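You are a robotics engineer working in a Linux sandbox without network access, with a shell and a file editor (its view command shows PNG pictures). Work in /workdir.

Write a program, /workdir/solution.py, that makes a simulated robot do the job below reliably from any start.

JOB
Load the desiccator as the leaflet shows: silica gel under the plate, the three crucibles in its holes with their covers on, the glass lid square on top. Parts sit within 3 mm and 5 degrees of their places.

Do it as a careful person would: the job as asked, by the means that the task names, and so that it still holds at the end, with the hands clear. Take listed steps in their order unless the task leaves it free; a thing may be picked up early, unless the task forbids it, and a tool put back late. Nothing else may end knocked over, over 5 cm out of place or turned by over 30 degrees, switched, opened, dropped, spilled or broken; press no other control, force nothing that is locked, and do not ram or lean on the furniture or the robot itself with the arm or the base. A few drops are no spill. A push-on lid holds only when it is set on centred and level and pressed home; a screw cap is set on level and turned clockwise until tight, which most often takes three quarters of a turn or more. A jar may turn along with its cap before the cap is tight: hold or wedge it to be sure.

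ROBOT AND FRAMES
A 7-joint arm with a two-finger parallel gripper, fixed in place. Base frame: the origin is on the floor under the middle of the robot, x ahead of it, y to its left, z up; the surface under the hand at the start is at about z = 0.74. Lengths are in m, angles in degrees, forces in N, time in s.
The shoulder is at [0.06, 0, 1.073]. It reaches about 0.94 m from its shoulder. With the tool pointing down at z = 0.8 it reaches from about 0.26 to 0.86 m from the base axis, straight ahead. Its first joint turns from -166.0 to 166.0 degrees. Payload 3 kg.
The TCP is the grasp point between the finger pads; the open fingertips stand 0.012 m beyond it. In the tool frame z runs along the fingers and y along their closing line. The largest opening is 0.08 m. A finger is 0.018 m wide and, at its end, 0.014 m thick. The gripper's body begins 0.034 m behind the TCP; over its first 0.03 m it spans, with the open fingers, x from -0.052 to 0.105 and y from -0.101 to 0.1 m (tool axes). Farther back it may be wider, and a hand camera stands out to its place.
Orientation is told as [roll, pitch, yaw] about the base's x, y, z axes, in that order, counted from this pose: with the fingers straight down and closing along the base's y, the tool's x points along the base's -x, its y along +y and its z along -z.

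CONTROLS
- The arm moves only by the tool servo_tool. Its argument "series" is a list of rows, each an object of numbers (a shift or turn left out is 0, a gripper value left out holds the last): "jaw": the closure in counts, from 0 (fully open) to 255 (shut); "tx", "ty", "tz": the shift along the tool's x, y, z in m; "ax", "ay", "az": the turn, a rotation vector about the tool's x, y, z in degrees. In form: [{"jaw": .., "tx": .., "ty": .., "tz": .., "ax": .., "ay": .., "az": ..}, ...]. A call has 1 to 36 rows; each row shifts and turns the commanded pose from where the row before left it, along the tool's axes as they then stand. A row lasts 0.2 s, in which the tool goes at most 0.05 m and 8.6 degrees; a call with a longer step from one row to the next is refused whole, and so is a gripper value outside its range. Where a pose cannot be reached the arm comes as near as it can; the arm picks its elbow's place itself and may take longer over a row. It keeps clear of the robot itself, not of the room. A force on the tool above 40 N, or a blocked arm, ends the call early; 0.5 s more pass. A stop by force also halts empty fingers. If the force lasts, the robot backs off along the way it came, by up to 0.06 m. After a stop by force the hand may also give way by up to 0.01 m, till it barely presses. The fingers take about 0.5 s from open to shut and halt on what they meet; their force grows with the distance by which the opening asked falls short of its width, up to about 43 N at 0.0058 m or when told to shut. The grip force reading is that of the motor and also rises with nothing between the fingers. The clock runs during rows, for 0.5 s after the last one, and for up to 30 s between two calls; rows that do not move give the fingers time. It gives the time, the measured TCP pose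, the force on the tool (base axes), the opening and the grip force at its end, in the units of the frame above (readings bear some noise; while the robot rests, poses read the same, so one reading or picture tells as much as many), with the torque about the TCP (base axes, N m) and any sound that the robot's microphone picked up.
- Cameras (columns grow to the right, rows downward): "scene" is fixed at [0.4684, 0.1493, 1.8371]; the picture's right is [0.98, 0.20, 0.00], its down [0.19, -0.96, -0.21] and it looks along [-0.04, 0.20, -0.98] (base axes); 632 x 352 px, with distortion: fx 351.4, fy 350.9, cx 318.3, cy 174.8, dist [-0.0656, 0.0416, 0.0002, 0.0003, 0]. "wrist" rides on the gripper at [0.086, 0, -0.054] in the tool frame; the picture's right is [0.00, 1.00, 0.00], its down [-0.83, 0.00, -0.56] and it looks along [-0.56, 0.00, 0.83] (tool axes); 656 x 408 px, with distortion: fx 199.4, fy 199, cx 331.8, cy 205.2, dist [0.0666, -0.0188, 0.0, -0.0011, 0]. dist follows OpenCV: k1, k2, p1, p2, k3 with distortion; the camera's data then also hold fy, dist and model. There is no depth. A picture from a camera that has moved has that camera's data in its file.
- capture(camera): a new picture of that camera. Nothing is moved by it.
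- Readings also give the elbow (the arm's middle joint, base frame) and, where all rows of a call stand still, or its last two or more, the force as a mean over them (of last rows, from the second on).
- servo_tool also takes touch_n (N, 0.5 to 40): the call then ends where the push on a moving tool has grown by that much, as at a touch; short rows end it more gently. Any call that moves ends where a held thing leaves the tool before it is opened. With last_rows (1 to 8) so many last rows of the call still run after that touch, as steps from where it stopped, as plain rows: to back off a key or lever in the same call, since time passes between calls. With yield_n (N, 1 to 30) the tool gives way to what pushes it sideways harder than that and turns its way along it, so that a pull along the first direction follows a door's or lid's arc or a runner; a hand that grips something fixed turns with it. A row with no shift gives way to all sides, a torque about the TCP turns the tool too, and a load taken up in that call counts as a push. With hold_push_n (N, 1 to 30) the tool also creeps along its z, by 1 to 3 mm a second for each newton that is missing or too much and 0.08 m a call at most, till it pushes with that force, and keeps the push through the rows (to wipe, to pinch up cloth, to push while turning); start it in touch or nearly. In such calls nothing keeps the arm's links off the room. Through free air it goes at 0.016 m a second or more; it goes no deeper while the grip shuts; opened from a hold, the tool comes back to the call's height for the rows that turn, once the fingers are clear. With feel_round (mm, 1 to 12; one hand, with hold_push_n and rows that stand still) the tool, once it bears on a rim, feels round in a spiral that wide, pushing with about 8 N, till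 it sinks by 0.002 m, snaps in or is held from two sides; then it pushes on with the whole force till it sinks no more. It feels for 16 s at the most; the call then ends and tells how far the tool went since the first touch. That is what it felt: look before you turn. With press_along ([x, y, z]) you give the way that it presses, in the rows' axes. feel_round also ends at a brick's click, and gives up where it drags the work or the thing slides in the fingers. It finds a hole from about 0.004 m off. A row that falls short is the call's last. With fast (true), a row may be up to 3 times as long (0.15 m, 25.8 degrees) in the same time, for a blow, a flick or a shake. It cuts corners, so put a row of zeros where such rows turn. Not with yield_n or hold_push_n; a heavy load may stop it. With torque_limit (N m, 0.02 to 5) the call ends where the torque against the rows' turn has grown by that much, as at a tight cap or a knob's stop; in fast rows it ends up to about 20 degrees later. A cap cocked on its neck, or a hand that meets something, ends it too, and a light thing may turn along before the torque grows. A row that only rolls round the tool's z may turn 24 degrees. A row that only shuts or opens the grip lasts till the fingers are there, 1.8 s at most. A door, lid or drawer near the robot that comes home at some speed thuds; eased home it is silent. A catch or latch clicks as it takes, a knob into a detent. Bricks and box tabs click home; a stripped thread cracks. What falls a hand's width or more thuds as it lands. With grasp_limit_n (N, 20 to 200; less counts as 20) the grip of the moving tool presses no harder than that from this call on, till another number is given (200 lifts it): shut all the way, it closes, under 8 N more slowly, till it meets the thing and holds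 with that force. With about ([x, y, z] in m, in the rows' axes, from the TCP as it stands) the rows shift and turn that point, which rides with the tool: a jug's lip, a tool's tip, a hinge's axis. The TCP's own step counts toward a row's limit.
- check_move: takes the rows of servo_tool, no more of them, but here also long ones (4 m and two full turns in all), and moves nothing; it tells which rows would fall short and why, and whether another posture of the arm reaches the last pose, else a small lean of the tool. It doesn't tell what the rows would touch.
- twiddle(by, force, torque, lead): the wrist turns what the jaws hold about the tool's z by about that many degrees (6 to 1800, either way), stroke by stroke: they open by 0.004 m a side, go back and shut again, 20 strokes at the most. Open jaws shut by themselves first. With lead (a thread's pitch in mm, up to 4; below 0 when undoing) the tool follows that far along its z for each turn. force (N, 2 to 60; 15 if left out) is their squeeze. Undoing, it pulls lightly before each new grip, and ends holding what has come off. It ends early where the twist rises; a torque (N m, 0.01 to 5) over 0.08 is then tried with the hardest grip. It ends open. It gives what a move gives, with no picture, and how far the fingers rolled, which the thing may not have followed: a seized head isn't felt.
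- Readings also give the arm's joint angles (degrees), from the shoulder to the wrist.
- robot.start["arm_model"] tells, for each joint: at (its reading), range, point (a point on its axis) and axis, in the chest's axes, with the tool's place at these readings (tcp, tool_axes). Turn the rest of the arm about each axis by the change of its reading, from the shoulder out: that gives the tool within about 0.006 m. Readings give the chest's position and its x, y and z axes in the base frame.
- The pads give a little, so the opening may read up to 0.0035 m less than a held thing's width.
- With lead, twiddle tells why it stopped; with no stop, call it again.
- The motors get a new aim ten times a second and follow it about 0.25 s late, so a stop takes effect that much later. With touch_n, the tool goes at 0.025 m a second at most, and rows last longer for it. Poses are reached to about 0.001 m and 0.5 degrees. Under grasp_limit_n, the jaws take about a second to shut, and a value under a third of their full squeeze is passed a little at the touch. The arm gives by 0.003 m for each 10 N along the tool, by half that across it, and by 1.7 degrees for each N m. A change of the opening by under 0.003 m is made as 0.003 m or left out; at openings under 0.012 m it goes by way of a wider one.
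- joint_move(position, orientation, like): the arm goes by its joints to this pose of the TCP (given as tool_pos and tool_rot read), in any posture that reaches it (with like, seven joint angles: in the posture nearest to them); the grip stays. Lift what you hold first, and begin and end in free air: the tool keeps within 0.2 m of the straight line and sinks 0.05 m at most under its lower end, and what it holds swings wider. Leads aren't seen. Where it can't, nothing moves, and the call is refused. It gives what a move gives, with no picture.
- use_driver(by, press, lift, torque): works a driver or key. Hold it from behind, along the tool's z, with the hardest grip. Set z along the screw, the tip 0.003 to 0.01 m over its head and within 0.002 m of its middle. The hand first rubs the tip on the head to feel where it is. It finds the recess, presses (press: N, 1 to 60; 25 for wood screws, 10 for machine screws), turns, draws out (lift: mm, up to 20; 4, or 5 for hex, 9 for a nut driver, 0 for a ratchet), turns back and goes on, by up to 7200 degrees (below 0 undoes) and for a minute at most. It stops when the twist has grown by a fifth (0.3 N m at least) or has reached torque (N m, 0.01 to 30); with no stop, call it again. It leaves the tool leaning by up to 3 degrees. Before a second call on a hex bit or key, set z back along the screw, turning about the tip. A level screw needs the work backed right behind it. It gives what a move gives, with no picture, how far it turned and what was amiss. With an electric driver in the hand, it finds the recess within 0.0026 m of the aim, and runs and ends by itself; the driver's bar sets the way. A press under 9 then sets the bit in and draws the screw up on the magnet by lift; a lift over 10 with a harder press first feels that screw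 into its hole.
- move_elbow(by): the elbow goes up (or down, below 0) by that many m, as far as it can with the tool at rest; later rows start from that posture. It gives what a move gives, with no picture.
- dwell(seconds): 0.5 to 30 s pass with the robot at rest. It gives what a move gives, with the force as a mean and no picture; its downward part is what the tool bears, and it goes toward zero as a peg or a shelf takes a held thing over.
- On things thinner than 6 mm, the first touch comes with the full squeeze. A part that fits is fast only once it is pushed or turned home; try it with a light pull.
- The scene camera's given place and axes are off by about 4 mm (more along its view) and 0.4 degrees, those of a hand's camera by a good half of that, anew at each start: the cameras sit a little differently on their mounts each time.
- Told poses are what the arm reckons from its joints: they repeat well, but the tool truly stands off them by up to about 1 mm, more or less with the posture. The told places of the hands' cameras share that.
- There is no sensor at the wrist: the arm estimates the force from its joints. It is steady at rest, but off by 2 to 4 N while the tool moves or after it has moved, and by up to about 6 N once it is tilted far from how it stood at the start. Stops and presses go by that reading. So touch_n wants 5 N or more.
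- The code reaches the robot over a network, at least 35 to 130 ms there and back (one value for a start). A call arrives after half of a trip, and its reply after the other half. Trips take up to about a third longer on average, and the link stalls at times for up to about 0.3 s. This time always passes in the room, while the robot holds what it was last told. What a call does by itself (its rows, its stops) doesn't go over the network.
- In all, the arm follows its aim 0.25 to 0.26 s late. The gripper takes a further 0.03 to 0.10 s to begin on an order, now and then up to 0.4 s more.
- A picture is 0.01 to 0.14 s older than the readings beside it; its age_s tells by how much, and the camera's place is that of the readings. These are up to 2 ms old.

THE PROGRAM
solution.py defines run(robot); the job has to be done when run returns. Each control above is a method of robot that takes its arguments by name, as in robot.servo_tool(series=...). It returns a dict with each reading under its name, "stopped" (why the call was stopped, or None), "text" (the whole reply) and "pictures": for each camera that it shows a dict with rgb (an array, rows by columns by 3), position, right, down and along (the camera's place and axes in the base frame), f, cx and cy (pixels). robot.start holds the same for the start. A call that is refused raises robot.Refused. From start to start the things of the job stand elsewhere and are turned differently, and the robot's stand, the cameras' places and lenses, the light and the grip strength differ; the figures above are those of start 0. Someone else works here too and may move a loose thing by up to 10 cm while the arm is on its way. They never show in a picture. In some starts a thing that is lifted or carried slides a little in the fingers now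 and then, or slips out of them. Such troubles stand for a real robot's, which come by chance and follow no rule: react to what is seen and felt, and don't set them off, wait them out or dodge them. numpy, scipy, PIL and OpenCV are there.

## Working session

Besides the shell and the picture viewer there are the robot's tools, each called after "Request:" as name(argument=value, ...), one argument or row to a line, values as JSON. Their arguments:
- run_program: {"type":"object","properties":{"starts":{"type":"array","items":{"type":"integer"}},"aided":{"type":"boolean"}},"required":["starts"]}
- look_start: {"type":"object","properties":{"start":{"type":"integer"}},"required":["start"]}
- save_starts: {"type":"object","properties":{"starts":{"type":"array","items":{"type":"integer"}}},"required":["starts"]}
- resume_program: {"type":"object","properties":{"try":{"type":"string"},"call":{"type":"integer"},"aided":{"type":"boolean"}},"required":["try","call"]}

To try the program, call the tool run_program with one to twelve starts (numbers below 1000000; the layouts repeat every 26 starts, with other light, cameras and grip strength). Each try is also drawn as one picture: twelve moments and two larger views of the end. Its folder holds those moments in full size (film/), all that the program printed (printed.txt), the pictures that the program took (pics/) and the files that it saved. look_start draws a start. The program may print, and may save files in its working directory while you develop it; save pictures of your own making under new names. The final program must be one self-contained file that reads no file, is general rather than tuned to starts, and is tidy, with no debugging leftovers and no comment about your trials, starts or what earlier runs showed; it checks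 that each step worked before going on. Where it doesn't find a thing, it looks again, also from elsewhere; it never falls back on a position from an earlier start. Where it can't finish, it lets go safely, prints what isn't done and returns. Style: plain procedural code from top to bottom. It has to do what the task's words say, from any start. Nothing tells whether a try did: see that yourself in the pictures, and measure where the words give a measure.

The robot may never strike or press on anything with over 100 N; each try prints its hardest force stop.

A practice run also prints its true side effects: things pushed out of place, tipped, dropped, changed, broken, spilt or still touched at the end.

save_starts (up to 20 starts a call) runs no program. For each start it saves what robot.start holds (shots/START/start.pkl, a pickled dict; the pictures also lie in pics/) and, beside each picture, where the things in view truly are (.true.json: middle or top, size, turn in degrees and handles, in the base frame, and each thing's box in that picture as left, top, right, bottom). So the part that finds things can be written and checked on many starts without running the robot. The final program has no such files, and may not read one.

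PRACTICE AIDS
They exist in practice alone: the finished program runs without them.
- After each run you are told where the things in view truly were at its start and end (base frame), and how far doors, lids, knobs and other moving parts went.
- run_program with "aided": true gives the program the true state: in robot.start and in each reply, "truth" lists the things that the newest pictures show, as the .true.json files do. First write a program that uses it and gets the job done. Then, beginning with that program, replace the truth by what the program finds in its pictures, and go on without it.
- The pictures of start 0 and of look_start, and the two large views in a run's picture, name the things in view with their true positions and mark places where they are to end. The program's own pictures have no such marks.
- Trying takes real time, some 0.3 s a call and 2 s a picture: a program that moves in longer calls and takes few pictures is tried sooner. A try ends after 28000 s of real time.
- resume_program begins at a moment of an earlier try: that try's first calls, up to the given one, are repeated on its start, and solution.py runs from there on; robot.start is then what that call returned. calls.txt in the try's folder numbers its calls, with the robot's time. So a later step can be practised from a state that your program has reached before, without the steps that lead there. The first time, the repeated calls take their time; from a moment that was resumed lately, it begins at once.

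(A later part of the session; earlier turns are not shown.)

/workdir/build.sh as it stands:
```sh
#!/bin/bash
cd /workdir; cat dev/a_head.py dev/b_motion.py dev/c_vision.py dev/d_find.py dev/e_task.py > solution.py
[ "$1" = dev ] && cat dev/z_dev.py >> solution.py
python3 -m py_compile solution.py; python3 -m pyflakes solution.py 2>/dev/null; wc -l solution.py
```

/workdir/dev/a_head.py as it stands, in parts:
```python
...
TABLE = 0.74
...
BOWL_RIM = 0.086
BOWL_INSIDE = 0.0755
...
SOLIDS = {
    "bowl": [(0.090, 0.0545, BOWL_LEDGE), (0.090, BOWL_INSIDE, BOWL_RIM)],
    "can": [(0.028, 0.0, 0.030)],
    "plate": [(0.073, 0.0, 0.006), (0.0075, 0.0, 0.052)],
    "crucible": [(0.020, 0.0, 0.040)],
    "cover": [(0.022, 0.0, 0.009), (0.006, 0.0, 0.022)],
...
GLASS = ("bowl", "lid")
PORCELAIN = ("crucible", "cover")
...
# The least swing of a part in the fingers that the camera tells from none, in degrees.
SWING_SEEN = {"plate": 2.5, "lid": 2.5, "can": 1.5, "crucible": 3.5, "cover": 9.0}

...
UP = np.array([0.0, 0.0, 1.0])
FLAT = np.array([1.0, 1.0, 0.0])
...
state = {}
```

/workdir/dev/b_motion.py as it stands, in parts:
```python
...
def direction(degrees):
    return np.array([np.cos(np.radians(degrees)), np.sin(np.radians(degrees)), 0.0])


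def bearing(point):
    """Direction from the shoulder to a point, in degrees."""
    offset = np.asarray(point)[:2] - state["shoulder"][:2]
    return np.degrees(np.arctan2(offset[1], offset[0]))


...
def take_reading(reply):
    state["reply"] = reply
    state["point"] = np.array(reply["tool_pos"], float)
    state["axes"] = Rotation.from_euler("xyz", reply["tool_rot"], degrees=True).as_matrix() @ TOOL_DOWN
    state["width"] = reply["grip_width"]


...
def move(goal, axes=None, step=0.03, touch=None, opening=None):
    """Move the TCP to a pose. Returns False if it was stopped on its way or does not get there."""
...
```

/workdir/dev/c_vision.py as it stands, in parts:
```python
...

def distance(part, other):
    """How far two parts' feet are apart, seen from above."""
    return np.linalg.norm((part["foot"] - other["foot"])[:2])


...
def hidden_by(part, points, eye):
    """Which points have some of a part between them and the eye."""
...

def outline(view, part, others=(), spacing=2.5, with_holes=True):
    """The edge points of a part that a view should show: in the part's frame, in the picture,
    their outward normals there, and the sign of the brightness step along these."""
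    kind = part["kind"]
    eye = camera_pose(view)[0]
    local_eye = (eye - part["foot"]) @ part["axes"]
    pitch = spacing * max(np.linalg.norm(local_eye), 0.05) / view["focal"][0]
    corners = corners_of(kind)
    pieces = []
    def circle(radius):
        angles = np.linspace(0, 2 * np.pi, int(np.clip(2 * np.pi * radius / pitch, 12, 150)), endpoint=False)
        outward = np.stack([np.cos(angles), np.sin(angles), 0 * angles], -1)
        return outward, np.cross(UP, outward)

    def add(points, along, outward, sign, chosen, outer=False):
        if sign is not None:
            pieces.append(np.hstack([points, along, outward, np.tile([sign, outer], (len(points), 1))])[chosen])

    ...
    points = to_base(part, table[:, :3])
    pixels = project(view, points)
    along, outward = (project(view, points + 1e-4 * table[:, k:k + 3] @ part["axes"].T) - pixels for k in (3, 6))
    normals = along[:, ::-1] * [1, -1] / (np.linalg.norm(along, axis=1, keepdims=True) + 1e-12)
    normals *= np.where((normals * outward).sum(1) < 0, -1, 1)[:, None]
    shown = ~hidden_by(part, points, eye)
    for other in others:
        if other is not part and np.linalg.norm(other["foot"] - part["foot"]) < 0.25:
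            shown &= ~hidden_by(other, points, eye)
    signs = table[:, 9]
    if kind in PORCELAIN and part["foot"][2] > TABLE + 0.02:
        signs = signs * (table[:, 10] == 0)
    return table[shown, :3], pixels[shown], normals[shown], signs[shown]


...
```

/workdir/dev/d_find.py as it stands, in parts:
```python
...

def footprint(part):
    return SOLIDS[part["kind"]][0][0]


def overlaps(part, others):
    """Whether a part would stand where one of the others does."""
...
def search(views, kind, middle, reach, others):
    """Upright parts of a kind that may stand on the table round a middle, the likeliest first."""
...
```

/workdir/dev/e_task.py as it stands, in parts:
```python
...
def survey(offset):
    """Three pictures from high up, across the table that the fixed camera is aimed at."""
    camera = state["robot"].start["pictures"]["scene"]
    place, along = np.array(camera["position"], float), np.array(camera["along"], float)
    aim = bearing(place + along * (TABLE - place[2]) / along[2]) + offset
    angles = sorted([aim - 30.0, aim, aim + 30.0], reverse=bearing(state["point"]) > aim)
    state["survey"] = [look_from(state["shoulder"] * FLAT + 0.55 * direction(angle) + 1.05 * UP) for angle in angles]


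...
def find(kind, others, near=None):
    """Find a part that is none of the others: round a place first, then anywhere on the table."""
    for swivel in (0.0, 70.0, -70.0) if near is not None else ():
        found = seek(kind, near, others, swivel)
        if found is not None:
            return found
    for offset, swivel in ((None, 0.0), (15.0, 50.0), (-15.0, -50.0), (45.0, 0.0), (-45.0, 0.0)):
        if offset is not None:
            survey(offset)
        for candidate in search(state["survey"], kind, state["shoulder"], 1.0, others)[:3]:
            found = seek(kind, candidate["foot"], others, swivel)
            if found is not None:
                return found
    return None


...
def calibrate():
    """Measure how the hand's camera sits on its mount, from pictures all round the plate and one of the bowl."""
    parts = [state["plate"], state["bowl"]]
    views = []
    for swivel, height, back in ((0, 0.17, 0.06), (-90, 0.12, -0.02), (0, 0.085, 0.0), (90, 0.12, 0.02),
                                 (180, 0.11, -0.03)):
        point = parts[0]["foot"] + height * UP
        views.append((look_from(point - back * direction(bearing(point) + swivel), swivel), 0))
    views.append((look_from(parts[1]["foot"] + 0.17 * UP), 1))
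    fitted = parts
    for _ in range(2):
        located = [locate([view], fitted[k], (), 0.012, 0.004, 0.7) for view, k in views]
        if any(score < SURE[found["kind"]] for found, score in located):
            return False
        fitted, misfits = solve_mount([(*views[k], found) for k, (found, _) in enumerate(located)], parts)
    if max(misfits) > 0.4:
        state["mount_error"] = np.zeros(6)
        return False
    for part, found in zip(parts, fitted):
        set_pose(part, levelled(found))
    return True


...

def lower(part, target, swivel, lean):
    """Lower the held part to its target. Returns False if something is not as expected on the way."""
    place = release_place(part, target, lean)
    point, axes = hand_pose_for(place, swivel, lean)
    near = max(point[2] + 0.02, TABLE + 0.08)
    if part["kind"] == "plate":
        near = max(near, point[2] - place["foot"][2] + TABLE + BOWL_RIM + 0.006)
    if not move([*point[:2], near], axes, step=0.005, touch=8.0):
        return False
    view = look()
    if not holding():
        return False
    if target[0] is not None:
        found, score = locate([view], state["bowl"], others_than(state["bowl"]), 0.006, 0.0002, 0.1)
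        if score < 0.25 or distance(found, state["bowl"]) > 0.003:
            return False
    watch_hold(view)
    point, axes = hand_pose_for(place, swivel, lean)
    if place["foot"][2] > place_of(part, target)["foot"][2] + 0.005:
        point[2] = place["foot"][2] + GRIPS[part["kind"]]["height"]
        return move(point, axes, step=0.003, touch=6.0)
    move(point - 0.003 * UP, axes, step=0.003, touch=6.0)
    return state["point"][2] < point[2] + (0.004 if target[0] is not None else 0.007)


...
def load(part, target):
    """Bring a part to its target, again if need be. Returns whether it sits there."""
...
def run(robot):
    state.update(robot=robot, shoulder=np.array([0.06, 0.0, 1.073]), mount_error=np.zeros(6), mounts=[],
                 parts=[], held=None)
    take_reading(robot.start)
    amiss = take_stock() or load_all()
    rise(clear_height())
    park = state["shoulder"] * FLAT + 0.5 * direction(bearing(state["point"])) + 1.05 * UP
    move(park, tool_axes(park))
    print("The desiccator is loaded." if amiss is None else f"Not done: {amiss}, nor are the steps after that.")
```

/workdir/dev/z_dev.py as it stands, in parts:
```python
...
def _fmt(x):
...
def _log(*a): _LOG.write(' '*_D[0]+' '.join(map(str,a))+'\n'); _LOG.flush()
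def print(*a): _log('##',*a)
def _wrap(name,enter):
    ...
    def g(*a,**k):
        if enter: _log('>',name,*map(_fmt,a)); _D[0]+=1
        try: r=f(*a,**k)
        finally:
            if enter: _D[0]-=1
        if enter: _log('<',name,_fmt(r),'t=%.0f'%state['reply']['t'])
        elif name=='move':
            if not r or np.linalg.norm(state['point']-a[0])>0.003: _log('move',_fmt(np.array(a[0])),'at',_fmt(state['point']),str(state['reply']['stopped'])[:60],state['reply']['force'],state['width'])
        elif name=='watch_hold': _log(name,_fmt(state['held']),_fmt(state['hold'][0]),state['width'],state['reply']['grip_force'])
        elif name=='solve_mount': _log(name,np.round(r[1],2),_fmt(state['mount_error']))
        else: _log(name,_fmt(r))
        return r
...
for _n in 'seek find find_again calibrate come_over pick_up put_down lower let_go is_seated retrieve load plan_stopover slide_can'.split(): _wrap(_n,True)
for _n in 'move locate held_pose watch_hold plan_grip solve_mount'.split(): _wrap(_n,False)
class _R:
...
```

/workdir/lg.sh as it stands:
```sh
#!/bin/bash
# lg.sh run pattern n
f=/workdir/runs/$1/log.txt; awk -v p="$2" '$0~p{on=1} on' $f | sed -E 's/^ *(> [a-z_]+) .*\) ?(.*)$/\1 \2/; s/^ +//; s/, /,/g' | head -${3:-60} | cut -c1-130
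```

Request:
resume_program(
  try="016_start23",
  call=118,
  aided=true,
)

```text
start 23: the program ran to its end; ended at 724 s after 401 calls; force stops 2, the hardest at 52 N; side effects: none; picture: runs/017_start23/film.png
truly, at the start (base frame, m): desiccator bowl middle [0.528, 0.324, 0.783], turned -50.0 degrees; silica gel can middle [0.938, -0.006, 0.755], turned 117.0 degrees; porcelain plate middle [0.299, 0.409, 0.77], turned -20.0 degrees; crucible middle [0.725, 0.204, 0.764], turned -45.0 degrees; crucible cover middle [0.605, 0.085, 0.751], turned -164.0 degrees; crucible middle [0.776, 0.153, 0.764], turned -45.0 degrees; crucible cover middle [0.717, 0.093, 0.755], turned -45.0 degrees; crucible middle [0.827, 0.102, 0.764], turned -45.0 degrees; crucible cover middle [0.769, 0.041, 0.755], turned -45.0 degrees; desiccator lid middle [0.424, 0.558, 0.783], turned -40.0 degrees; desiccator tray middle [0.367, 0.491, 0.745], turned -40.0 degrees
truly, at the end (base frame, m): desiccator bowl middle [0.772, 0.234, 0.803], turned -91.0 degrees; silica gel can middle [0.77, 0.251, 0.772], turned -159.0 degrees; porcelain plate middle [0.77, 0.247, 0.828], turned -85.0 degrees; crucible middle [0.778, 0.157, 0.767], turned -34.0 degrees; crucible cover middle [0.605, 0.085, 0.751], turned -164.0 degrees; crucible middle [0.824, 0.116, 0.764], turned -45.0 degrees; crucible cover middle [0.766, 0.059, 0.755], turned -46.0 degrees; crucible middle [0.876, 0.065, 0.764], turned -46.0 degrees; crucible cover middle [0.817, 0.005, 0.755], turned -46.0 degrees; desiccator lid middle [0.424, 0.558, 0.783], turned -40.0 degrees; crucible tray middle [0.821, 0.063, 0.745], turned -46.0 degrees; desiccator leaflet middle [0.808, 0.506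, 0.873], turned -48.0 degrees
A 3>8(3.3,3.3,2N) 0>0(19.4,19.4,-1N) 0>0(22.1,22.1,1N) 1>0(17.4,17.4,1N) 5>0(19.7,19.7,-0N) 2>0(0.4,0.4,-0N)
B 0>0(17.4,17.3,6N) 1>0(17.7,17.7,6N) 1>0(17.9,17.9,5N) 0>0(18.2,18.2,6N) 1>0(18.8,18.8,6N) 1>0(17.6,17.5,6N)
fell [0.778 0.157 0.767] 23 ['0>0(18.1,18.1,6N)', '0>0(18.0,17.9,6N)', '0>0(17.8,17.8,5N)', '0>0(-2.1,-5.1,0N)']
```

View /workdir/runs/017_start23/film.png

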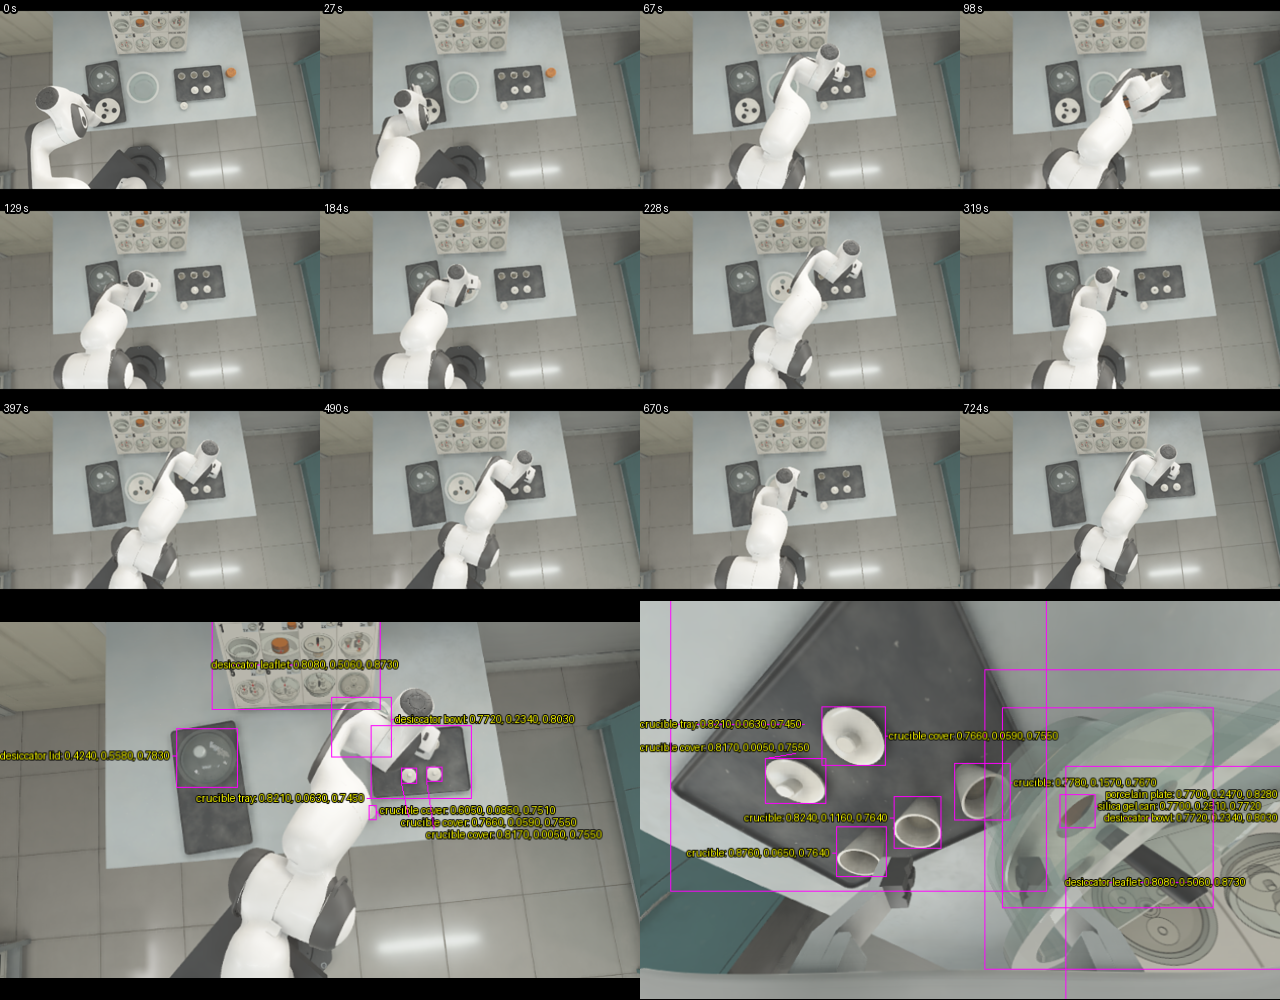

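```bash
cd /workdir; ls runs/017_start23 runs/017_start23/pics | head -20; sed -n 118,150p runs/017_start23/calls.txt
```

```text
runs/017_start23:
calls.txt
film
film.png
pics
printed.txt
solution.py

runs/017_start23/pics:
143_wrist.json
143_wrist.png
154_wrist.json
154_wrist.png
159_wrist.json
159_wrist.png
170_wrist.json
170_wrist.png
179_wrist.json
179_wrist.png
186_wrist.json
118 186.9 s capture
119 187.9 s servo_tool
120 190.9 s servo_tool
121 192.2 s servo_tool
122 193.4 s servo_tool
123 194.5 s servo_tool
124 195.7 s servo_tool
125 197.0 s servo_tool
126 200.6 s servo_tool
127 201.7 s servo_tool
128 201.8 s capture
129 203.9 s servo_tool
130 204.9 s servo_tool
131 205.8 s servo_tool
132 205.8 s capture
133 207.2 s servo_tool
134 208.4 s servo_tool
135 209.5 s servo_tool
136 210.7 s servo_tool
137 214.2 s servo_tool
138 215.8 s servo_tool
139 216.9 s servo_tool
140 218.0 s servo_tool
141 218.9 s servo_tool
142 219.0 s capture
143 220.4 s servo_tool
144 221.5 s servo_tool
145 222.8 s servo_tool
146 224.2 s servo_tool
147 225.3 s servo_tool
148 226.7 s servo_tool
149 227.8 s servo_tool
150 227.9 s capture
```

```bash
cd /workdir; ls runs/017_start23/pics/*.png | sed 's/.*\///' | sort -n | head -12 | tr '\n' ' '; python3 - <<'E'
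import glob,cv2,numpy as np,os
fs=sorted(glob.glob('/workdir/runs/017_start23/pics/*wrist.png'),key=lambda f:int(os.path.basename(f).split('_')[0]))
print(len(fs)); ims=[]
for f in fs[:8]:
    im=cv2.imread(f)[60:340,170:490].copy(); cv2.putText(im,os.path.basename(f)[:3],(5,20),0,.7,(0,0,255),2); ims.append(im)
cv2.imwrite('/workdir/view/a.png',np.vstack([np.hstack(ims[:4]),np.hstack(ims[4:])]))
E
```

```text
143_wrist.png 154_wrist.png 159_wrist.png 170_wrist.png 179_wrist.png 186_wrist.png 200_wrist.png 211_wrist.png 215_wrist.png 227_wrist.png 238_wrist.png 242_wrist.png 49
```

View /workdir/view/a.png

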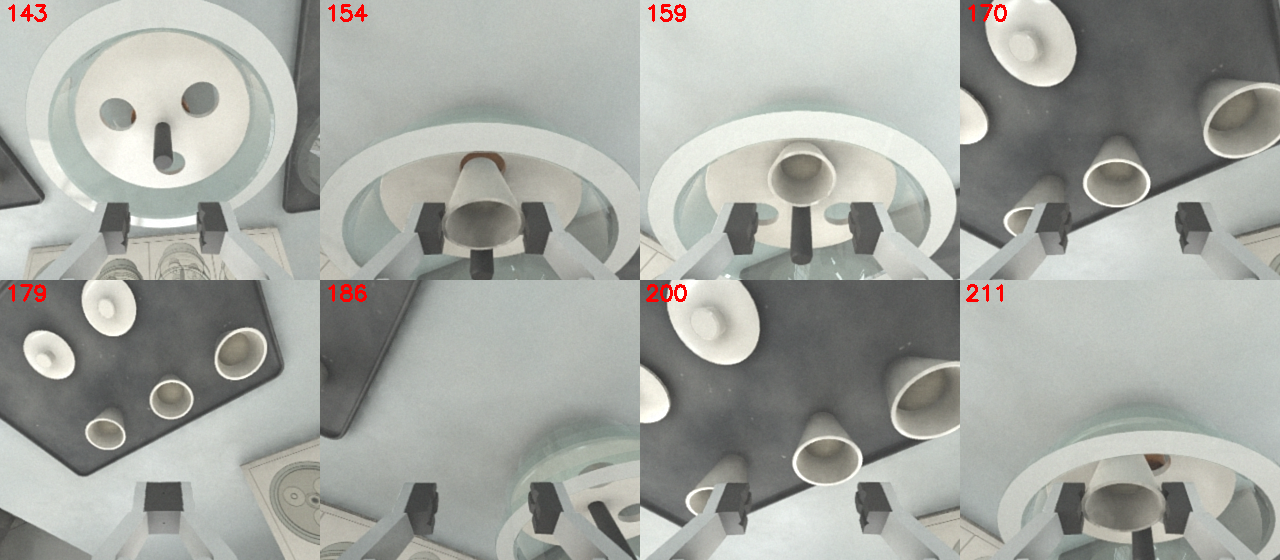

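```bash
cd /workdir; cat > dev/ed.py <<'E'
def sub(f,a,b,n=1):
    f='/workdir/dev/'+f; s=open(f).read(); assert s.count(a)>=1,(f,a); open(f,'w').write(s.replace(a,b) if n==0 else s.replace(a,b,n))
def fn(f,name,new):
    """replace a top-level function"""
    import re
    f='/workdir/dev/'+f; s=open(f).read(); a=s.index('def %s('%name); m=re.search(r'\n\n\n(?=def |# ---)|\n*\Z',s[a:]); open(f,'w').write(s[:a]+new.strip('\n')+s[a+m.start():])
E
python3 - <<'E'
exec(open('/workdir/dev/ed.py').read())
sub('c_vision.py','''            shown &= ~hidden_by(other, points, eye)
''','''            shown &= ~hidden_by(other, points, eye)
            if other["kind"] == "bowl" and kind not in GLASS:
                shown &= ~behind_flange(other, points, eye)
''')
sub('c_vision.py','''def outline(view''','''def behind_flange(bowl, points, eye):
    """Which points have the bowl's frosted flange between them and the eye."""
    share = (bowl["foot"][2] + BOWL_RIM - points[:, 2]) / np.maximum(eye[2] - points[:, 2], 1e-6)
    radius = np.linalg.norm((points + share[:, None] * (eye - points) - bowl["foot"]) * FLAT, axis=1)
    return (share > 0) & (share < 1) & (radius > BOWL_INSIDE - 0.001) & (radius < footprint(bowl) + 0.001)


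def outline(view''')
sub('d_find.py','''def footprint(part):
    return SOLIDS[part["kind"]][0][0]


''','')
sub('c_vision.py','''def distance(part, other):''','''def footprint(part):
    return SOLIDS[part["kind"]][0][0]


def distance(part, other):''')
sub('e_task.py','''    return state["point"][2] < point[2] + (0.004 if target[0] is not None else 0.007)''','''    if state["point"][2] > point[2] + (0.005 if target[0] is not None else 0.007):
        return False
    if part["kind"] in PORCELAIN and target[0] is not None:
        move([*point[:2], state["point"][2] - 0.0035], axes, step=0.002)
    return True''')
sub('e_task.py','''    aim = bearing(place + along * (TABLE - place[2]) / along[2]) + offset
''','''    state["middle"] = place + along * (TABLE - place[2]) / along[2]
    aim = bearing(state["middle"]) + offset
''')
sub('z_dev.py',"elif name=='move':\n            if not r or","elif name=='move':\n            if not r or k.get('step')==0.002 or")
E
python3 - <<'E'
import pickle,glob,json,numpy as np
w=0
for d in sorted(glob.glob('/workdir/shots/*')):
    s=pickle.load(open(d+'/start.pkl','rb')); c=s['pictures']['scene']; p=np.array(c['position']); a=np.array(c['along']); m=p+a*(0.74-p[2])/a[2]
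    T=[x for f in glob.glob(d+'/**/*scene.true.json',recursive=True) for x in (lambda j: j if isinstance(j,list) else j.get('things',j))(json.load(open(f)))]
    try: print(d.split('/')[-1],round(max(np.linalg.norm(np.array(x['centre'])[:2]-m[:2]) for x in T if 'leaflet' not in x['name']),2),np.round(s['arm_model']['joints'][1]['point'] if 'joints' in s['arm_model'] else 0,3) ,end=' | ')
    except Exception as e: print(e,T[:1]); break
print(s['arm_model'], [k for k in s])
E
```

```text
0 0.48 0 | 1 0.52 0 | 10 0.4 0 | 11 0.42 0 | 12 0.55 0 | 13 0.38 0 | 14 0.42 0 | 15 0.54 0 | 16 0.46 0 | 17 0.45 0 | 18 0.44 0 | 19 0.48 0 | 2 0.52 0 | 20 0.45 0 | 21 0.46 0 | 22 0.46 0 | 23 0.44 0 | 24 0.51 0 | 25 0.43 0 | 3 0.39 0 | 4 0.51 0 | 5 0.51 0 | 6 0.43 0 | 7 0.48 0 | 8 0.46 0 | 9 0.49 0 | {'at': [5.1, -26.17, 0.8, 145.59, 0.39, 60.58, 5.61], 'range': [[-164.0, 164.0], [-99.0, 99.0], [-164.0, 164.0], [6.0, 174.0], [-164.0, 164.0], [-33.0, 179.0], [-209.0, 119.0]], 'point': [[0.06, 0.0, 0.0], [0.06, 0.0, 0.0], [-0.0788, -0.0124, 0.2836], [-0.0052, -0.0047, 0.32], [0.368, 0.0327, 0.2032], [0.368, 0.0327, 0.2032], [0.4555, 0.0413, 0.0962]], 'axis': [[0.0, 0.0, 1.0], [-0.0889, 0.996, 0.0], [-0.4392, -0.0392, 0.8975], [-0.1015, 0.9948, -0.0062], [0.8668, 0.0854, -0.4913], [-0.0982, 0.9952, -0.0003], [-0.0001, -0.0003, -1.0]], 'slides': [False, False, False, False, False, False, False], 'tcp': [0.4555, 0.0412, -0.0038], 'tool_axes': [[-1.0, -0.0005, 0.0001], [-0.0005, 1.0, -0.0003], [-0.0001, -0.0003, -1.0]]} ['stopped', 'text', 't', 'tool_pos', 'tool_rot', 'force', 'wrist_torque', 'grip_width', 'grip_force', 'joint angles', 'elbow', 'chest position', 'chest axes', 'pictures', 'arm_model']
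```

```bash
cd /workdir; python3 - <<'E'
exec(open('/workdir/dev/ed.py').read())
sub('e_task.py','search(state["survey"], kind, state["shoulder"], 1.0, others)[:3]','search(state["survey"], kind, state["middle"], 0.6, others)[:3]')
sub('e_task.py','''    state.update(robot=robot, shoulder=np.array([0.06, 0.0, 1.073]), mount_error=np.zeros(6), mounts=[],
                 parts=[], held=None)''','''    shoulder = np.add(robot.start["chest position"], robot.start["arm_model"]["point"][1])
    state.update(robot=robot, shoulder=shoulder, mount_error=np.zeros(6), mounts=[], parts=[], held=None)''')
E
./build.sh dev
```

```text
1272 solution.py
```

Request:
run_program(
  starts=[0,7],
  aided=true,
)

```text
start 0: the program ran to its end; ended at 84 s after 47 calls; force stops 0; side effects: none; picture: runs/018_start0/film.png
truly, at the start (base frame, m): desiccator bowl middle [0.516, 0.454, 0.783], turned -26.0 degrees; silica gel can middle [0.808, 0.092, 0.755], turned -9.0 degrees; porcelain plate middle [0.262, 0.552, 0.77], turned -21.0 degrees; crucible middle [0.655, 0.345, 0.764], turned -45.0 degrees; crucible cover middle [0.55, 0.224, 0.753], turned -169.0 degrees; crucible middle [0.706, 0.294, 0.764], turned -45.0 degrees; crucible cover middle [0.646, 0.235, 0.755], turned -45.0 degrees; crucible middle [0.757, 0.243, 0.764], turned -45.0 degrees; crucible cover middle [0.699, 0.182, 0.755], turned -45.0 degrees; desiccator lid middle [0.389, 0.699, 0.783], turned -41.0 degrees; desiccator tray middle [0.331, 0.632, 0.745], turned -41.0 degrees
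truly, at the end (base frame, m): desiccator bowl middle [0.516, 0.454, 0.783], turned -26.0 degrees; silica gel can middle [0.808, 0.092, 0.755], turned -9.0 degrees; porcelain plate middle [0.262, 0.552, 0.77], turned -21.0 degrees; crucible middle [0.655, 0.345, 0.764], turned -45.0 degrees; crucible cover middle [0.55, 0.224, 0.753], turned -169.0 degrees; crucible middle [0.706, 0.294, 0.764], turned -45.0 degrees; crucible cover middle [0.646, 0.235, 0.755], turned -45.0 degrees; crucible middle [0.757, 0.243, 0.764], turned -45.0 degrees; crucible cover middle [0.699, 0.182, 0.755], turned -45.0 degrees; desiccator lid middle [0.389, 0.699, 0.783], turned -41.0 degrees; crucible tray middle [0.7, 0.241, 0.745], turned -45.0 degrees
cpu 19 pics 19 picks 0 ['Not done: the silica gel is not in its place, nor are the steps after that.']

start 7: the program ran to its end; ended at 471 s after 299 calls; force stops 0; side effects: none; picture: runs/018_start7/film.png
truly, at the start (base frame, m): desiccator bowl middle [0.62, 0.458, 0.783], turned -48.0 degrees; silica gel can middle [0.883, 0.062, 0.755], turned 136.0 degrees; porcelain plate middle [0.338, 0.55, 0.77], turned -27.0 degrees; crucible middle [0.725, 0.345, 0.764], turned -45.0 degrees; crucible cover middle [0.56, 0.301, 0.751], turned 126.0 degrees; crucible middle [0.776, 0.294, 0.764], turned -45.0 degrees; crucible cover middle [0.717, 0.235, 0.755], turned -45.0 degrees; crucible middle [0.827, 0.243, 0.764], turned -45.0 degrees; crucible cover middle [0.769, 0.182, 0.755], turned -45.0 degrees; desiccator lid middle [0.481, 0.681, 0.783], turned -47.0 degrees
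truly, at the end (base frame, m): desiccator bowl middle [0.623, 0.459, 0.783], turned -49.0 degrees; porcelain plate middle [0.625, 0.459, 0.812], turned -53.0 degrees; crucible middle [0.725, 0.345, 0.764], turned -45.0 degrees; crucible cover middle [0.56, 0.301, 0.751], turned 126.0 degrees; crucible middle [0.589, 0.475, 0.795], turned -80.0 degrees; crucible cover middle [0.717, 0.235, 0.755], turned -45.0 degrees; crucible middle [0.656, 0.483, 0.794], turned -25.0 degrees; crucible cover middle [0.769, 0.182, 0.755], turned -45.0 degrees; desiccator lid middle [0.481, 0.681, 0.783], turned -47.0 degrees; desiccator tray middle [0.416, 0.621, 0.745], turned -47.0 degrees
cpu 50 pics 103 picks 13 ['Not done: a crucible is not in its hole, nor are the steps after that.']
```

```bash
cd /workdir; ./lg.sh 018_start0 "load <can" 12; echo; ./lg.sh 018_start7 "load <can" 400 | grep -v -e '^locate' -e '^pic' -e '^>' | head -75
```

```text
> load 
plan_grip None
> plan_stopover 
plan_grip (0 0)
plan_grip None
plan_grip (0 0)
plan_grip None
plan_grip (180 -15)
plan_grip None
plan_grip (0 0)
plan_grip None
plan_grip (0 5)

plan_grip (0 10)
< come_over <can [883.1,62.0,738.4] 0 err[0,0,-2] t0> t=81
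< pick_up True t=88
held_pose (<can [618.8,458.5,854.3] 1 err[0,1,-1] t0> 0.8126)
watch_hold <can [619.3,458.2,854.1] 0 err[0,0,-1] t0> [0.0064,-0.0,0.0331] 0.055 19.8
held_pose (<can [619.3,459.0,786.4] 1 err[0,0,-2] t0> 0.8034)
watch_hold <can [619.8,458.7,786.2] 0 err[1,0,-2] t0> [0.0064,-0.0,0.0331] 0.055 19.8
< lower True t=100
< put_down True t=101
## can seated,1.0 mm off
< is_seated True t=103
< load True t=103
plan_grip (0 0)
< come_over <plate [338.4,550.4,743.0] 0 err[0,0,-1] t0> t=108
< pick_up True t=114
held_pose (<plate [619.3,458.3,855.5] 0 err[0,0,0] t0> 0.7599)
watch_hold <plate [619.6,457.9,855.6] 0 err[1,0,0] t0> [-0.0004,-0.0001,0.0444] 0.0138 42.0
held_pose (<plate [619.5,459.0,834.2] 3 err[-1,-1,1] t0> 0.5396)
watch_hold <plate [619.5,459.0,834.2] 3 err[-1,-1,1] t0> [-0.0005,0.0003,0.0423] 0.0138 42.2
move [0.6214,0.459,0.8242] at [0.6218,0.4587,0.8315] stopped in row 18: the force on the tool changed by as much  [-0.5,-0.1,-2.0]
< lower True t=124
< put_down True t=126
## plate seated,1.0 mm off
< is_seated True t=131
< load True t=131
plan_grip (0 5)
< come_over <crucible [827.2,243.5,743.1] 0 err[0,0,-1] t0> t=137
< pick_up True t=143
held_pose (<crucible [650.8,483.6,856.3] 1 err[-1,0,-1] t1> 0.6439)
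watch_hold <crucible [652.2,483.7,856.1] 0 err[0,0,-1] t1> [0.0042,-0.0002,0.0418] 0.0386 23.1
held_pose (<crucible [650.0,481.4,791.9] 1 err[-2,-1,-1] t1> 0.5802)
watch_hold <crucible [652.1,482.0,791.5] 0 err[0,0,-2] t1> [0.0042,-0.0002,0.0418] 0.0386 23.3
move [0.6522,0.483,0.8117] at [0.6521,0.4829,0.8151] stopped in row 9: the force on the tool changed by as much a [0.0,-0.7,0.4] 0
move [0.6522,0.483,0.8116] at [0.6522,0.4829,0.815] None [-1.8,-2.1,4.9] 0.0386
< lower True t=155
< put_down True t=156
move [0.6521,0.4829,0.8866] at [0.6528,0.4823,0.8837] None [-0.3,1.2,0.2] 0.0475
## crucible seated,0.4 mm off
< is_seated True t=158
< load True t=158
plan_grip (-7.5 0)
< come_over <crucible [776.0,294.5,743.1] 0 err[0,0,-1] t0> t=163
< pick_up True t=169
held_pose (<crucible [583.3,472.7,854.3] 0 err[-1,1,-1] t0> 0.5376)
watch_hold <crucible [583.6,471.9,854.8] 0 err[0,0,0] t0> [-0.0008,0.0003,0.0418] 0.0382 24.1
held_pose (<crucible [584.4,473.3,792.3] 1 err[-1,1,-1] t0> 0.6759)
watch_hold <crucible [585.3,472.5,792.5] 0 err[-1,0,0] t0> [-0.0008,0.0003,0.0418] 0.0382 23.9
move [0.5845,0.4731,0.8115] at [0.585,0.4736,0.8174] stopped in row 8: the force on the tool changed by as much a [0.5,-0.9,1.4] 0
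move [0.5845,0.4731,0.8139] at [0.5849,0.4735,0.8172] None [-2.1,-0.5,6.9] 0.0382
< lower True t=180
< put_down True t=182
< is_seated False t=190
< retrieve True t=194
plan_grip (-67.5 0)
< come_over <crucible [586.0,473.6,775.0] 6 err[-2,1,0] t7> t=198
< pick_up True t=204
held_pose (<crucible [585.3,471.8,854.1] 2 err[-1,1,-1] t2> 0.5494)
watch_hold <crucible [584.7,473.1,854.8] 1 err[-2,2,0] t2> [0.0005,0.0,0.0414] 0.0382 23.7
< lower False t=210
held_pose (<crucible [586.2,472.9,854.5] 2 err[-1,1,-1] t2> 0.5297)
watch_hold <crucible [586.0,474.2,855.0] 0 err[-1,1,0] t2> [0.0005,0.0,0.0414] 0.0382 23.5
held_pose (<crucible [585.3,473.1,791.5] 2 err[-1,1,0] t2> 0.6323)
watch_hold <crucible [585.3,474.4,792.1] 0 err[-2,1,0] t2> [0.0005,0.0,0.0414] 0.0382 23.4
move [0.5865,0.4735,0.8111] at [0.5858,0.4736,0.8175] stopped in row 9: the force on the tool changed by as much a [-1.8,-1.5,1.4]
move [0.5865,0.4735,0.814] at [0.5859,0.4743,0.8175] None [-4.7,-3.5,8.9] 0.0382
< lower True t=220
< put_down True t=223
< is_seated False t=231
< retrieve True t=234
plan_grip (-67.5 0)
< come_over <crucible [586.4,473.7,775.3] 7 err[-2,2,0] t8> t=238
< pick_up True t=245
held_pose (<crucible [587.3,472.9,853.8] 1 err[-1,1,-1] t1> 0.5151)
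watch_hold <crucible [586.9,472.8,855.1] 0 err[-1,1,0] t1> [-0.0003,0.0001,0.0419] 0.0382 24.2
< lower False t=251
```

```bash
cd /workdir; python3 - <<'E'
exec(open('/workdir/dev/ed.py').read())
sub('e_task.py','''    parts = [state["plate"], state["bowl"]]
    views = []''','''    parts = [state["plate"], state["bowl"]]
    parts[1]["foot"][2] = TABLE
    views = []''')
sub('e_task.py','''        move([*point[:2], state["point"][2] - 0.0035], axes, step=0.002)
''','''        press_home(point, 0.0012 if part["kind"] == "crucible" else 0.0)
''')
sub('e_task.py','''def lower(part''','''def press_home(aim, radius):
    """Press the held part lightly into its seat while the hand goes once round a small circle."""
    middle = aim * FLAT + (state["point"][2] - 0.0035) * UP
    path = [state["point"]] + [middle + radius * direction(angle) for angle in range(0, 451, 90)] + [middle] * 2
    shifts = np.diff(path, axis=0) @ state["axes"]
    rows = [dict(zip(("tx", "ty", "tz"), map(float, shift))) for shift in shifts]
    take_reading(state["robot"].servo_tool(series=rows))


def lower(part''')
sub('a_head.py','"crucible": 3.5, "cover"','"crucible": 1.0, "cover"')
sub('z_dev.py',"elif name=='solve_mount'","elif name=='press_home': _log(name,_fmt(a[0]),_fmt(state['point']),state['reply']['force'])\n        elif name=='solve_mount'")
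sub('z_dev.py',"plan_grip solve_mount'","plan_grip solve_mount press_home'")
E
grep -n "solve_mount" runs/01[68]*/log.txt | cut -c1-170; ./build.sh dev
```

```text
runs/016_start0/log.txt:31: solve_mount [0.08 0.21 0.15 0.12 0.17 0.21] [-0.0001, 0.002, 0.0007, 0.0016, 0.0017, -0.0032]
runs/016_start0/log.txt:38: solve_mount [0.09 0.21 0.15 0.12 0.17 0.22] [-0.0001, 0.002, 0.0007, 0.0016, 0.0016, -0.0032]
runs/016_start23/log.txt:31: solve_mount [0.14 0.21 0.16 0.12 0.13 0.16] [-0.0007, 0.0006, 0.0001, 0.0015, -0.0002, 0.0012]
runs/016_start23/log.txt:38: solve_mount [0.14 0.22 0.15 0.11 0.14 0.16] [-0.0007, 0.0006, 0.0001, 0.0016, -0.0002, 0.0013]
runs/018_start0/log.txt:31: solve_mount [0.08 0.21 0.17 0.13 0.17 0.16] [0.0001, 0.002, 0.0006, 0.0015, 0.001, -0.0024]
runs/018_start0/log.txt:38: solve_mount [0.09 0.2  0.16 0.12 0.17 0.16] [0.0002, 0.002, 0.0006, 0.0015, 0.0009, -0.0024]
runs/018_start7/log.txt:31: solve_mount [0.11 0.17 0.17 0.2  0.16 0.21] [0.0003, -0.001, -0.0019, 0.0047, 0.0067, -0.0046]
runs/018_start7/log.txt:38: solve_mount [0.11 0.17 0.16 0.2  0.16 0.18] [0.0003, -0.001, -0.002, 0.0047, 0.0067, -0.0046]
1283 solution.py
```

Request:
run_program(
  starts=[0,7],
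  aided=true,
)

```text
start 0: the program ran to its end; ended at 672 s after 424 calls; force stops 0; side effects: none; picture: runs/019_start0/film.png
truly, at the start (base frame, m): desiccator bowl middle [0.516, 0.454, 0.783], turned -26.0 degrees; silica gel can middle [0.808, 0.092, 0.755], turned -9.0 degrees; porcelain plate middle [0.262, 0.552, 0.77], turned -21.0 degrees; crucible middle [0.655, 0.345, 0.764], turned -45.0 degrees; crucible cover middle [0.55, 0.224, 0.753], turned -169.0 degrees; crucible middle [0.706, 0.294, 0.764], turned -45.0 degrees; crucible cover middle [0.646, 0.235, 0.755], turned -45.0 degrees; crucible middle [0.757, 0.243, 0.764], turned -45.0 degrees; crucible cover middle [0.699, 0.182, 0.755], turned -45.0 degrees; desiccator lid middle [0.389, 0.699, 0.783], turned -41.0 degrees; desiccator tray middle [0.331, 0.632, 0.745], turned -41.0 degrees
truly, at the end (base frame, m): desiccator bowl middle [0.536, 0.457, 0.783], turned -31.0 degrees; silica gel can middle [0.536, 0.458, 0.761], turned 24.0 degrees; porcelain plate middle [0.538, 0.458, 0.812], turned -52.0 degrees; crucible middle [0.655, 0.345, 0.764], turned -45.0 degrees; crucible cover middle [0.55, 0.224, 0.753], turned -169.0 degrees; crucible middle [0.502, 0.472, 0.795], turned -78.0 degrees; crucible cover middle [0.646, 0.235, 0.755], turned -45.0 degrees; crucible middle [0.569, 0.482, 0.794], turned -17.0 degrees; crucible cover middle [0.699, 0.182, 0.755], turned -45.0 degrees; desiccator lid middle [0.389, 0.699, 0.783], turned -41.0 degrees; desiccator tray middle [0.331, 0.632, 0.745], turned -41.0 degrees; crucible tray middle [0.7, 0.241, 0.745], turned -45.0 degrees
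cpu 62 pics 147 picks 14 ['Not done: a crucible is not in its hole, nor are the steps after that.']

start 7: the program ran to its end; ended at 321 s after 212 calls; force stops 0; side effects: none; picture: runs/019_start7/film.png
truly, at the start (base frame, m): desiccator bowl middle [0.62, 0.458, 0.783], turned -48.0 degrees; silica gel can middle [0.883, 0.062, 0.755], turned 136.0 degrees; porcelain plate middle [0.338, 0.55, 0.77], turned -27.0 degrees; crucible middle [0.725, 0.345, 0.764], turned -45.0 degrees; crucible cover middle [0.56, 0.301, 0.751], turned 126.0 degrees; crucible middle [0.776, 0.294, 0.764], turned -45.0 degrees; crucible cover middle [0.717, 0.235, 0.755], turned -45.0 degrees; crucible middle [0.827, 0.243, 0.764], turned -45.0 degrees; crucible cover middle [0.769, 0.182, 0.755], turned -45.0 degrees; desiccator lid middle [0.481, 0.681, 0.783], turned -47.0 degrees
truly, at the end (base frame, m): desiccator bowl middle [0.62, 0.459, 0.783], turned -48.0 degrees; porcelain plate middle [0.621, 0.46, 0.812], turned -52.0 degrees; crucible middle [0.626, 0.422, 0.794], turned -43.0 degrees; crucible cover middle [0.626, 0.422, 0.819], turned 140.0 degrees; crucible middle [0.585, 0.475, 0.794], turned -85.0 degrees; crucible cover middle [0.584, 0.476, 0.819], turned -30.0 degrees; crucible middle [0.652, 0.484, 0.794], turned -16.0 degrees; crucible cover middle [0.651, 0.485, 0.819], turned -20.0 degrees; desiccator lid middle [0.62, 0.459, 0.865], turned -66.0 degrees; desiccator tray middle [0.416, 0.621, 0.745], turned -47.0 degrees
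cpu 31 pics 68 picks 9 ['The desiccator is loaded.']
```

```bash
cd /workdir; ./lg.sh 019_start0 "load <can" 330 | grep -v -e '^pic' -e '^>' -e '^watch' -e '< lower True' -e '< put_down True'| head -100
```

```text
plan_grip (0 0)
locate (<can [808.9,91.8,739.8] 0 err[1,0,0] t0> 0.7986)
locate (<can [808.7,91.8,740.2] 0 err[1,0,0] t0> 0.7894)
< come_over <can [808.9,91.8,739.8] 0 err[1,0,0] t0> t=82
locate (<can [808.6,91.7,739.7] 0 err[1,0,0] t0> 0.6976)
< pick_up True t=89
held_pose (<can [518.2,454.5,856.5] 1 err[0,0,0] t0> 0.7031)
locate (<bowl [516.3,454.0,740.1] 0 err[0,0,0] t0> 0.9431)
locate (<bowl [515.7,453.4,740.0] 0 err[0,-1,0] t0> 0.1948)
< lower False t=98
held_pose (<can [516.0,453.7,854.6] 1 err[0,0,0] t0> 0.7086)
locate (<bowl [516.2,454.2,740.0] 0 err[0,0,0] t0> 0.9366)
locate (<bowl [514.9,452.7,740.0] 0 err[-1,-1,0] t0> 0.08547)
< lower False t=104
held_pose (<can [516.3,453.3,854.9] 1 err[0,0,0] t0> 0.7125)
locate (<bowl [516.1,454.1,740.0] 0 err[0,0,0] t0> 0.9412)
locate (<bowl [515.4,453.3,740.0] 0 err[-1,-1,0] t0> 0.1697)
< lower False t=110
held_pose (<can [515.9,454.5,854.1] 1 err[1,0,0] t0> 0.7073)
locate (<bowl [516.5,454.0,740.0] 0 err[1,0,0] t0> 0.9287)
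locate (<bowl [515.3,453.4,740.1] 0 err[-1,-1,0] t0> 0.1423)
< lower False t=117
held_pose (<can [516.4,453.0,854.7] 1 err[0,-1,0] t0> 0.7051)
locate (<bowl [516.2,453.8,740.0] 0 err[0,0,0] t0> 0.917)
locate (<bowl [515.4,453.4,740.0] 0 err[-1,-1,0] t0> 0.2042)
< lower False t=123
< put_down False t=123
held_pose (<can [809.1,92.2,854.4] 0 err[0,-1,0] t0> 0.7182)
held_pose (<can [808.7,91.9,786.0] 0 err[0,0,0] t0> 0.7656)
move [0.8086,0.0918,0.7711] at [0.8093,0.0921,0.7746] stopped in row 18: the force on the tool changed by as much  [-0.8,0.4,1.1] 
< let_go None t=141
locate (<bowl [516.2,454.1,740.0] 0 err[0,0,0] t0> 0.9713)
< seek <bowl [516.2,454.1,740.0] 0 err[0,0,0] t0> t=145
< find <bowl [516.2,454.1,740.0] 0 err[0,0,0] t0> t=145
< find_again True t=147
locate (<can [808.4,91.8,741.8] 0 err[-1,0,2] t0> 0.837)
locate (<can [808.5,91.6,742.5] 2 err[-1,0,2] t0> 0.8373)
< seek <can [808.4,91.8,741.8] 0 err[-1,0,2] t0> t=151
< find <can [808.4,91.8,741.8] 0 err[-1,0,2] t0> t=151
< find_again True t=151
< retrieve True t=151
plan_grip (0 0)
locate (<can [809.2,92.1,739.8] 0 err[0,0,0] t0> 0.8024)
locate (<can [809.0,92.1,740.1] 0 err[0,0,0] t0> 0.7956)
< come_over <can [809.2,92.1,739.8] 0 err[0,0,0] t0> t=154
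locate (<can [809.3,92.1,739.7] 0 err[0,0,0] t0> 0.7042)
< pick_up True t=161
held_pose (<can [515.6,454.1,855.1] 1 err[1,-1,0] t0> 0.688)
locate (<bowl [516.4,454.2,740.0] 0 err[0,0,0] t0> 0.9403)
locate (<bowl [514.7,452.8,740.0] 0 err[-1,-1,0] t0> 0.08914)
< lower False t=170
held_pose (<can [516.3,453.4,855.3] 1 err[0,0,0] t0> 0.6923)
locate (<bowl [516.3,454.1,740.1] 0 err[0,0,0] t0> 0.9411)
locate (<bowl [514.5,452.6,740.0] 0 err[-1,-1,0] t0> 0.06816)
< lower False t=177
held_pose (<can [517.1,453.8,855.6] 1 err[0,0,0] t0> 0.6855)
locate (<bowl [516.3,454.1,740.0] 0 err[0,0,0] t0> 0.93)
locate (<bowl [516.0,453.7,740.0] 0 err[0,0,0] t0> 0.397)
held_pose (<can [516.9,454.5,787.3] 1 err[1,0,0] t0> 0.8171)
locate (<bowl [516.2,454.1,740.0] 0 err[0,0,0] t0> 0.8887)
locate (<can [516.1,454.1,746.0] 0 err[1,0,0] t0> 0.853)
locate (<can [516.1,454.1,746.0] 1 err[1,0,0] t0> 0.8541)
## can seated,0.2 mm off
< is_seated True t=189
< load True t=189
plan_grip (0 0)
locate (<plate [262.7,552.9,743.9] 0 err[1,1,0] t0> 0.9721)
locate (<plate [262.7,552.8,744.0] 0 err[1,1,0] t0> 0.9721)
locate (<plate [262.7,552.9,743.9] 0 err[1,1,0] t0> 0.9721)
< come_over <plate [262.7,552.8,744.0] 0 err[1,1,0] t0> t=193
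locate (<plate [262.3,552.9,744.0] 0 err[0,1,0] t0> 0.9446)
< pick_up True t=199
held_pose (<plate [516.7,453.7,854.0] 0 err[1,0,0] t0> 0.763)
locate (<bowl [516.2,454.0,740.0] 0 err[0,0,0] t0> 0.8308)
locate (<bowl [516.4,454.3,740.0] 0 err[0,0,0] t0> 0.9092)
held_pose (<plate [516.0,454.2,832.2] 1 err[1,0,0] t0> 0.8124)
move [0.5162,0.4541,0.8266] at [0.5159,0.4541,0.8297] stopped in row 18: the force on the tool changed by as much  [0.1,-0.2,-1.1]
locate (<bowl [516.2,454.2,740.0] 0 err[0,0,0] t0> 0.9486)
locate (<plate [516.6,454.5,785.2] 0 err[2,0,-1] t0> 0.9613)
locate (<plate [516.6,454.5,785.2] 0 err[2,1,-1] t0> 0.9599)
locate (<plate [516.6,454.5,785.1] 0 err[2,0,-1] t0> 0.9609)
## plate seated,1.0 mm off
< is_seated True t=213
< load True t=213
plan_grip (-7.5 0)
locate (<crucible [757.0,243.0,744.4] 0 err[0,0,0] t0> 0.8664)
locate (<crucible [757.1,243.1,744.3] 0 err[0,0,0] t0> 0.8666)
< come_over <crucible [757.0,243.0,744.4] 0 err[0,0,0] t0> t=218
locate (<crucible [756.6,242.9,744.3] 0 err[0,0,0] t0> 0.7676)
< pick_up True t=224
held_pose (<crucible [543.4,480.3,854.9] 1 err[0,-1,0] t1> 0.8487)
locate (<bowl [516.3,454.1,740.1] 0 err[0,0,0] t0> 0.9665)
locate (<plate [516.5,454.2,785.1] 0 err[1,0,-1] t0> 0.9447)
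locate (<bowl [516.1,453.7,740.1] 0 err[0,0,0] t0> 0.7733)
held_pose (<crucible [544.9,481.1,793.7] 0 err[1,0,0] t1> 0.742)
move [0.5447,0.4812,0.8128] at [0.5441,0.4812,0.8169] stopped in row 9: the force on the tool changed by as much a [0.4,0.0,-0.3] 
press_home [0.5447,0.4812,0.8158] [0.5453,0.4816,0.8164] [-2.3,-1.5,5.5]
move [0.5452,0.4815,0.8871] at [0.5448,0.4809,0.8836] None [-0.1,0.3,-0.7] 0.0471
locate (<bowl [516.3,454.1,740.0] 0 err[0,0,0] t0> 0.9513)
locate (<crucible [545.7,481.6,773.7] 0 err[1,0,0] t1> 0.9552)
```

```bash
cd /workdir; ./lg.sh 019_start7 "load <crucible" 330 | grep -e '^held' -e '##' -e False -e '^press' -e '^move'
```

```text
held_pose (<crucible [649.7,483.4,856.0] 0 err[0,-1,0] t0> 0.6285)
held_pose (<crucible [649.7,481.7,794.5] 1 err[-1,-1,1] t0> 0.6197)
press_home [0.6508,0.4833,0.8157] [0.6512,0.4839,0.8151] [0.2,-0.2,7.5]
## crucible seated,0.9 mm off
held_pose (<crucible [582.5,474.9,854.8] 0 err[0,1,0] t0> 0.4975)
held_pose (<crucible [582.7,475.2,793.7] 1 err[-1,1,1] t0> 0.5885)
move [0.584,0.4745,0.8129] at [0.5845,0.4746,0.8164] stopped in row 9: the force on the tool changed by as much a [-0.8,0.9,0.8] 0
press_home [0.584,0.4745,0.8159] [0.5848,0.475,0.8163] [0.5,-0.6,5.2]
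move [0.5848,0.475,0.8876] at [0.584,0.4748,0.8845] None [-0.9,0.3,-0.1] 0.0474
## crucible seated,0.9 mm off
held_pose (<crucible [625.9,421.4,855.0] 0 err[1,-1,0] t0> 0.6421)
held_pose (<crucible [626.4,418.7,794.8] 1 err[0,-1,1] t0> 0.689)
move [0.6267,0.4208,0.8124] at [0.6261,0.4216,0.8158] stopped in row 10: the force on the tool changed by as much  [0.5,0.4,1.3] 0
press_home [0.6267,0.4208,0.8154] [0.6266,0.4217,0.8158] [-1.4,0.5,5.4]
move [0.6265,0.4217,0.8876] at [0.6266,0.421,0.8838] None [-0.4,0.0,0.7] 0.0475
## crucible seated,1.1 mm off
held_pose (<cover [651.7,486.1,856.7] 8 err[1,1,0] t0> 0.6192)
held_pose (<cover [650.1,484.2,828.5] 1 err[-1,-1,0] t0> 0.7057)
press_home [0.6515,0.4847,0.8324] [0.652,0.4851,0.8309] [-2.2,0.9,7.8]
## cover seated,0.7 mm off
held_pose (<cover [584.5,475.4,855.8] 2 err[-1,0,0] t0> 0.5628)
held_pose (<cover [583.2,473.8,829.2] 1 err[-1,-1,1] t0> 0.6908)
move [0.5846,0.4751,0.8283] at [0.5846,0.4745,0.8308] stopped in row 9: the force on the tool changed by as much a [1.1,-0.4,1.3] 
press_home [0.5846,0.4751,0.8313] [0.5851,0.4756,0.8307] [-0.6,-0.7,4.8]
move [0.585,0.4756,0.8876] at [0.584,0.4752,0.8842] None [-0.2,-0.6,-0.4] 0.0218
## cover seated,1.3 mm off
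held_pose (<cover [625.5,421.1,856.6] 2 err[-1,-1,1] t1> 0.6874)
held_pose (<cover [625.9,421.1,829.8] 2 err[0,-1,0] t1> 0.8592)
press_home [0.6265,0.422,0.8325] [0.6269,0.4229,0.8308] [-1.5,-1.7,9.0]
## cover seated,0.7 mm off
## cover seated,0.7 mm off
## cover seated,1.1 mm off
held_pose (<lid [620.6,458.8,856.2] 0 err[0,0,0] t0> 0.5105)
held_pose (<lid [619.7,459.5,845.6] 0 err[0,0,0] t0> 0.4968)
move [0.62,0.4588,0.8944] at [0.6203,0.4591,0.8972] stopped in row 9: the force on the tool changed by as much a [-0.4,0.6,-1.0] 0
## lid seated,0.9 mm off
## The desiccator is loaded.
```

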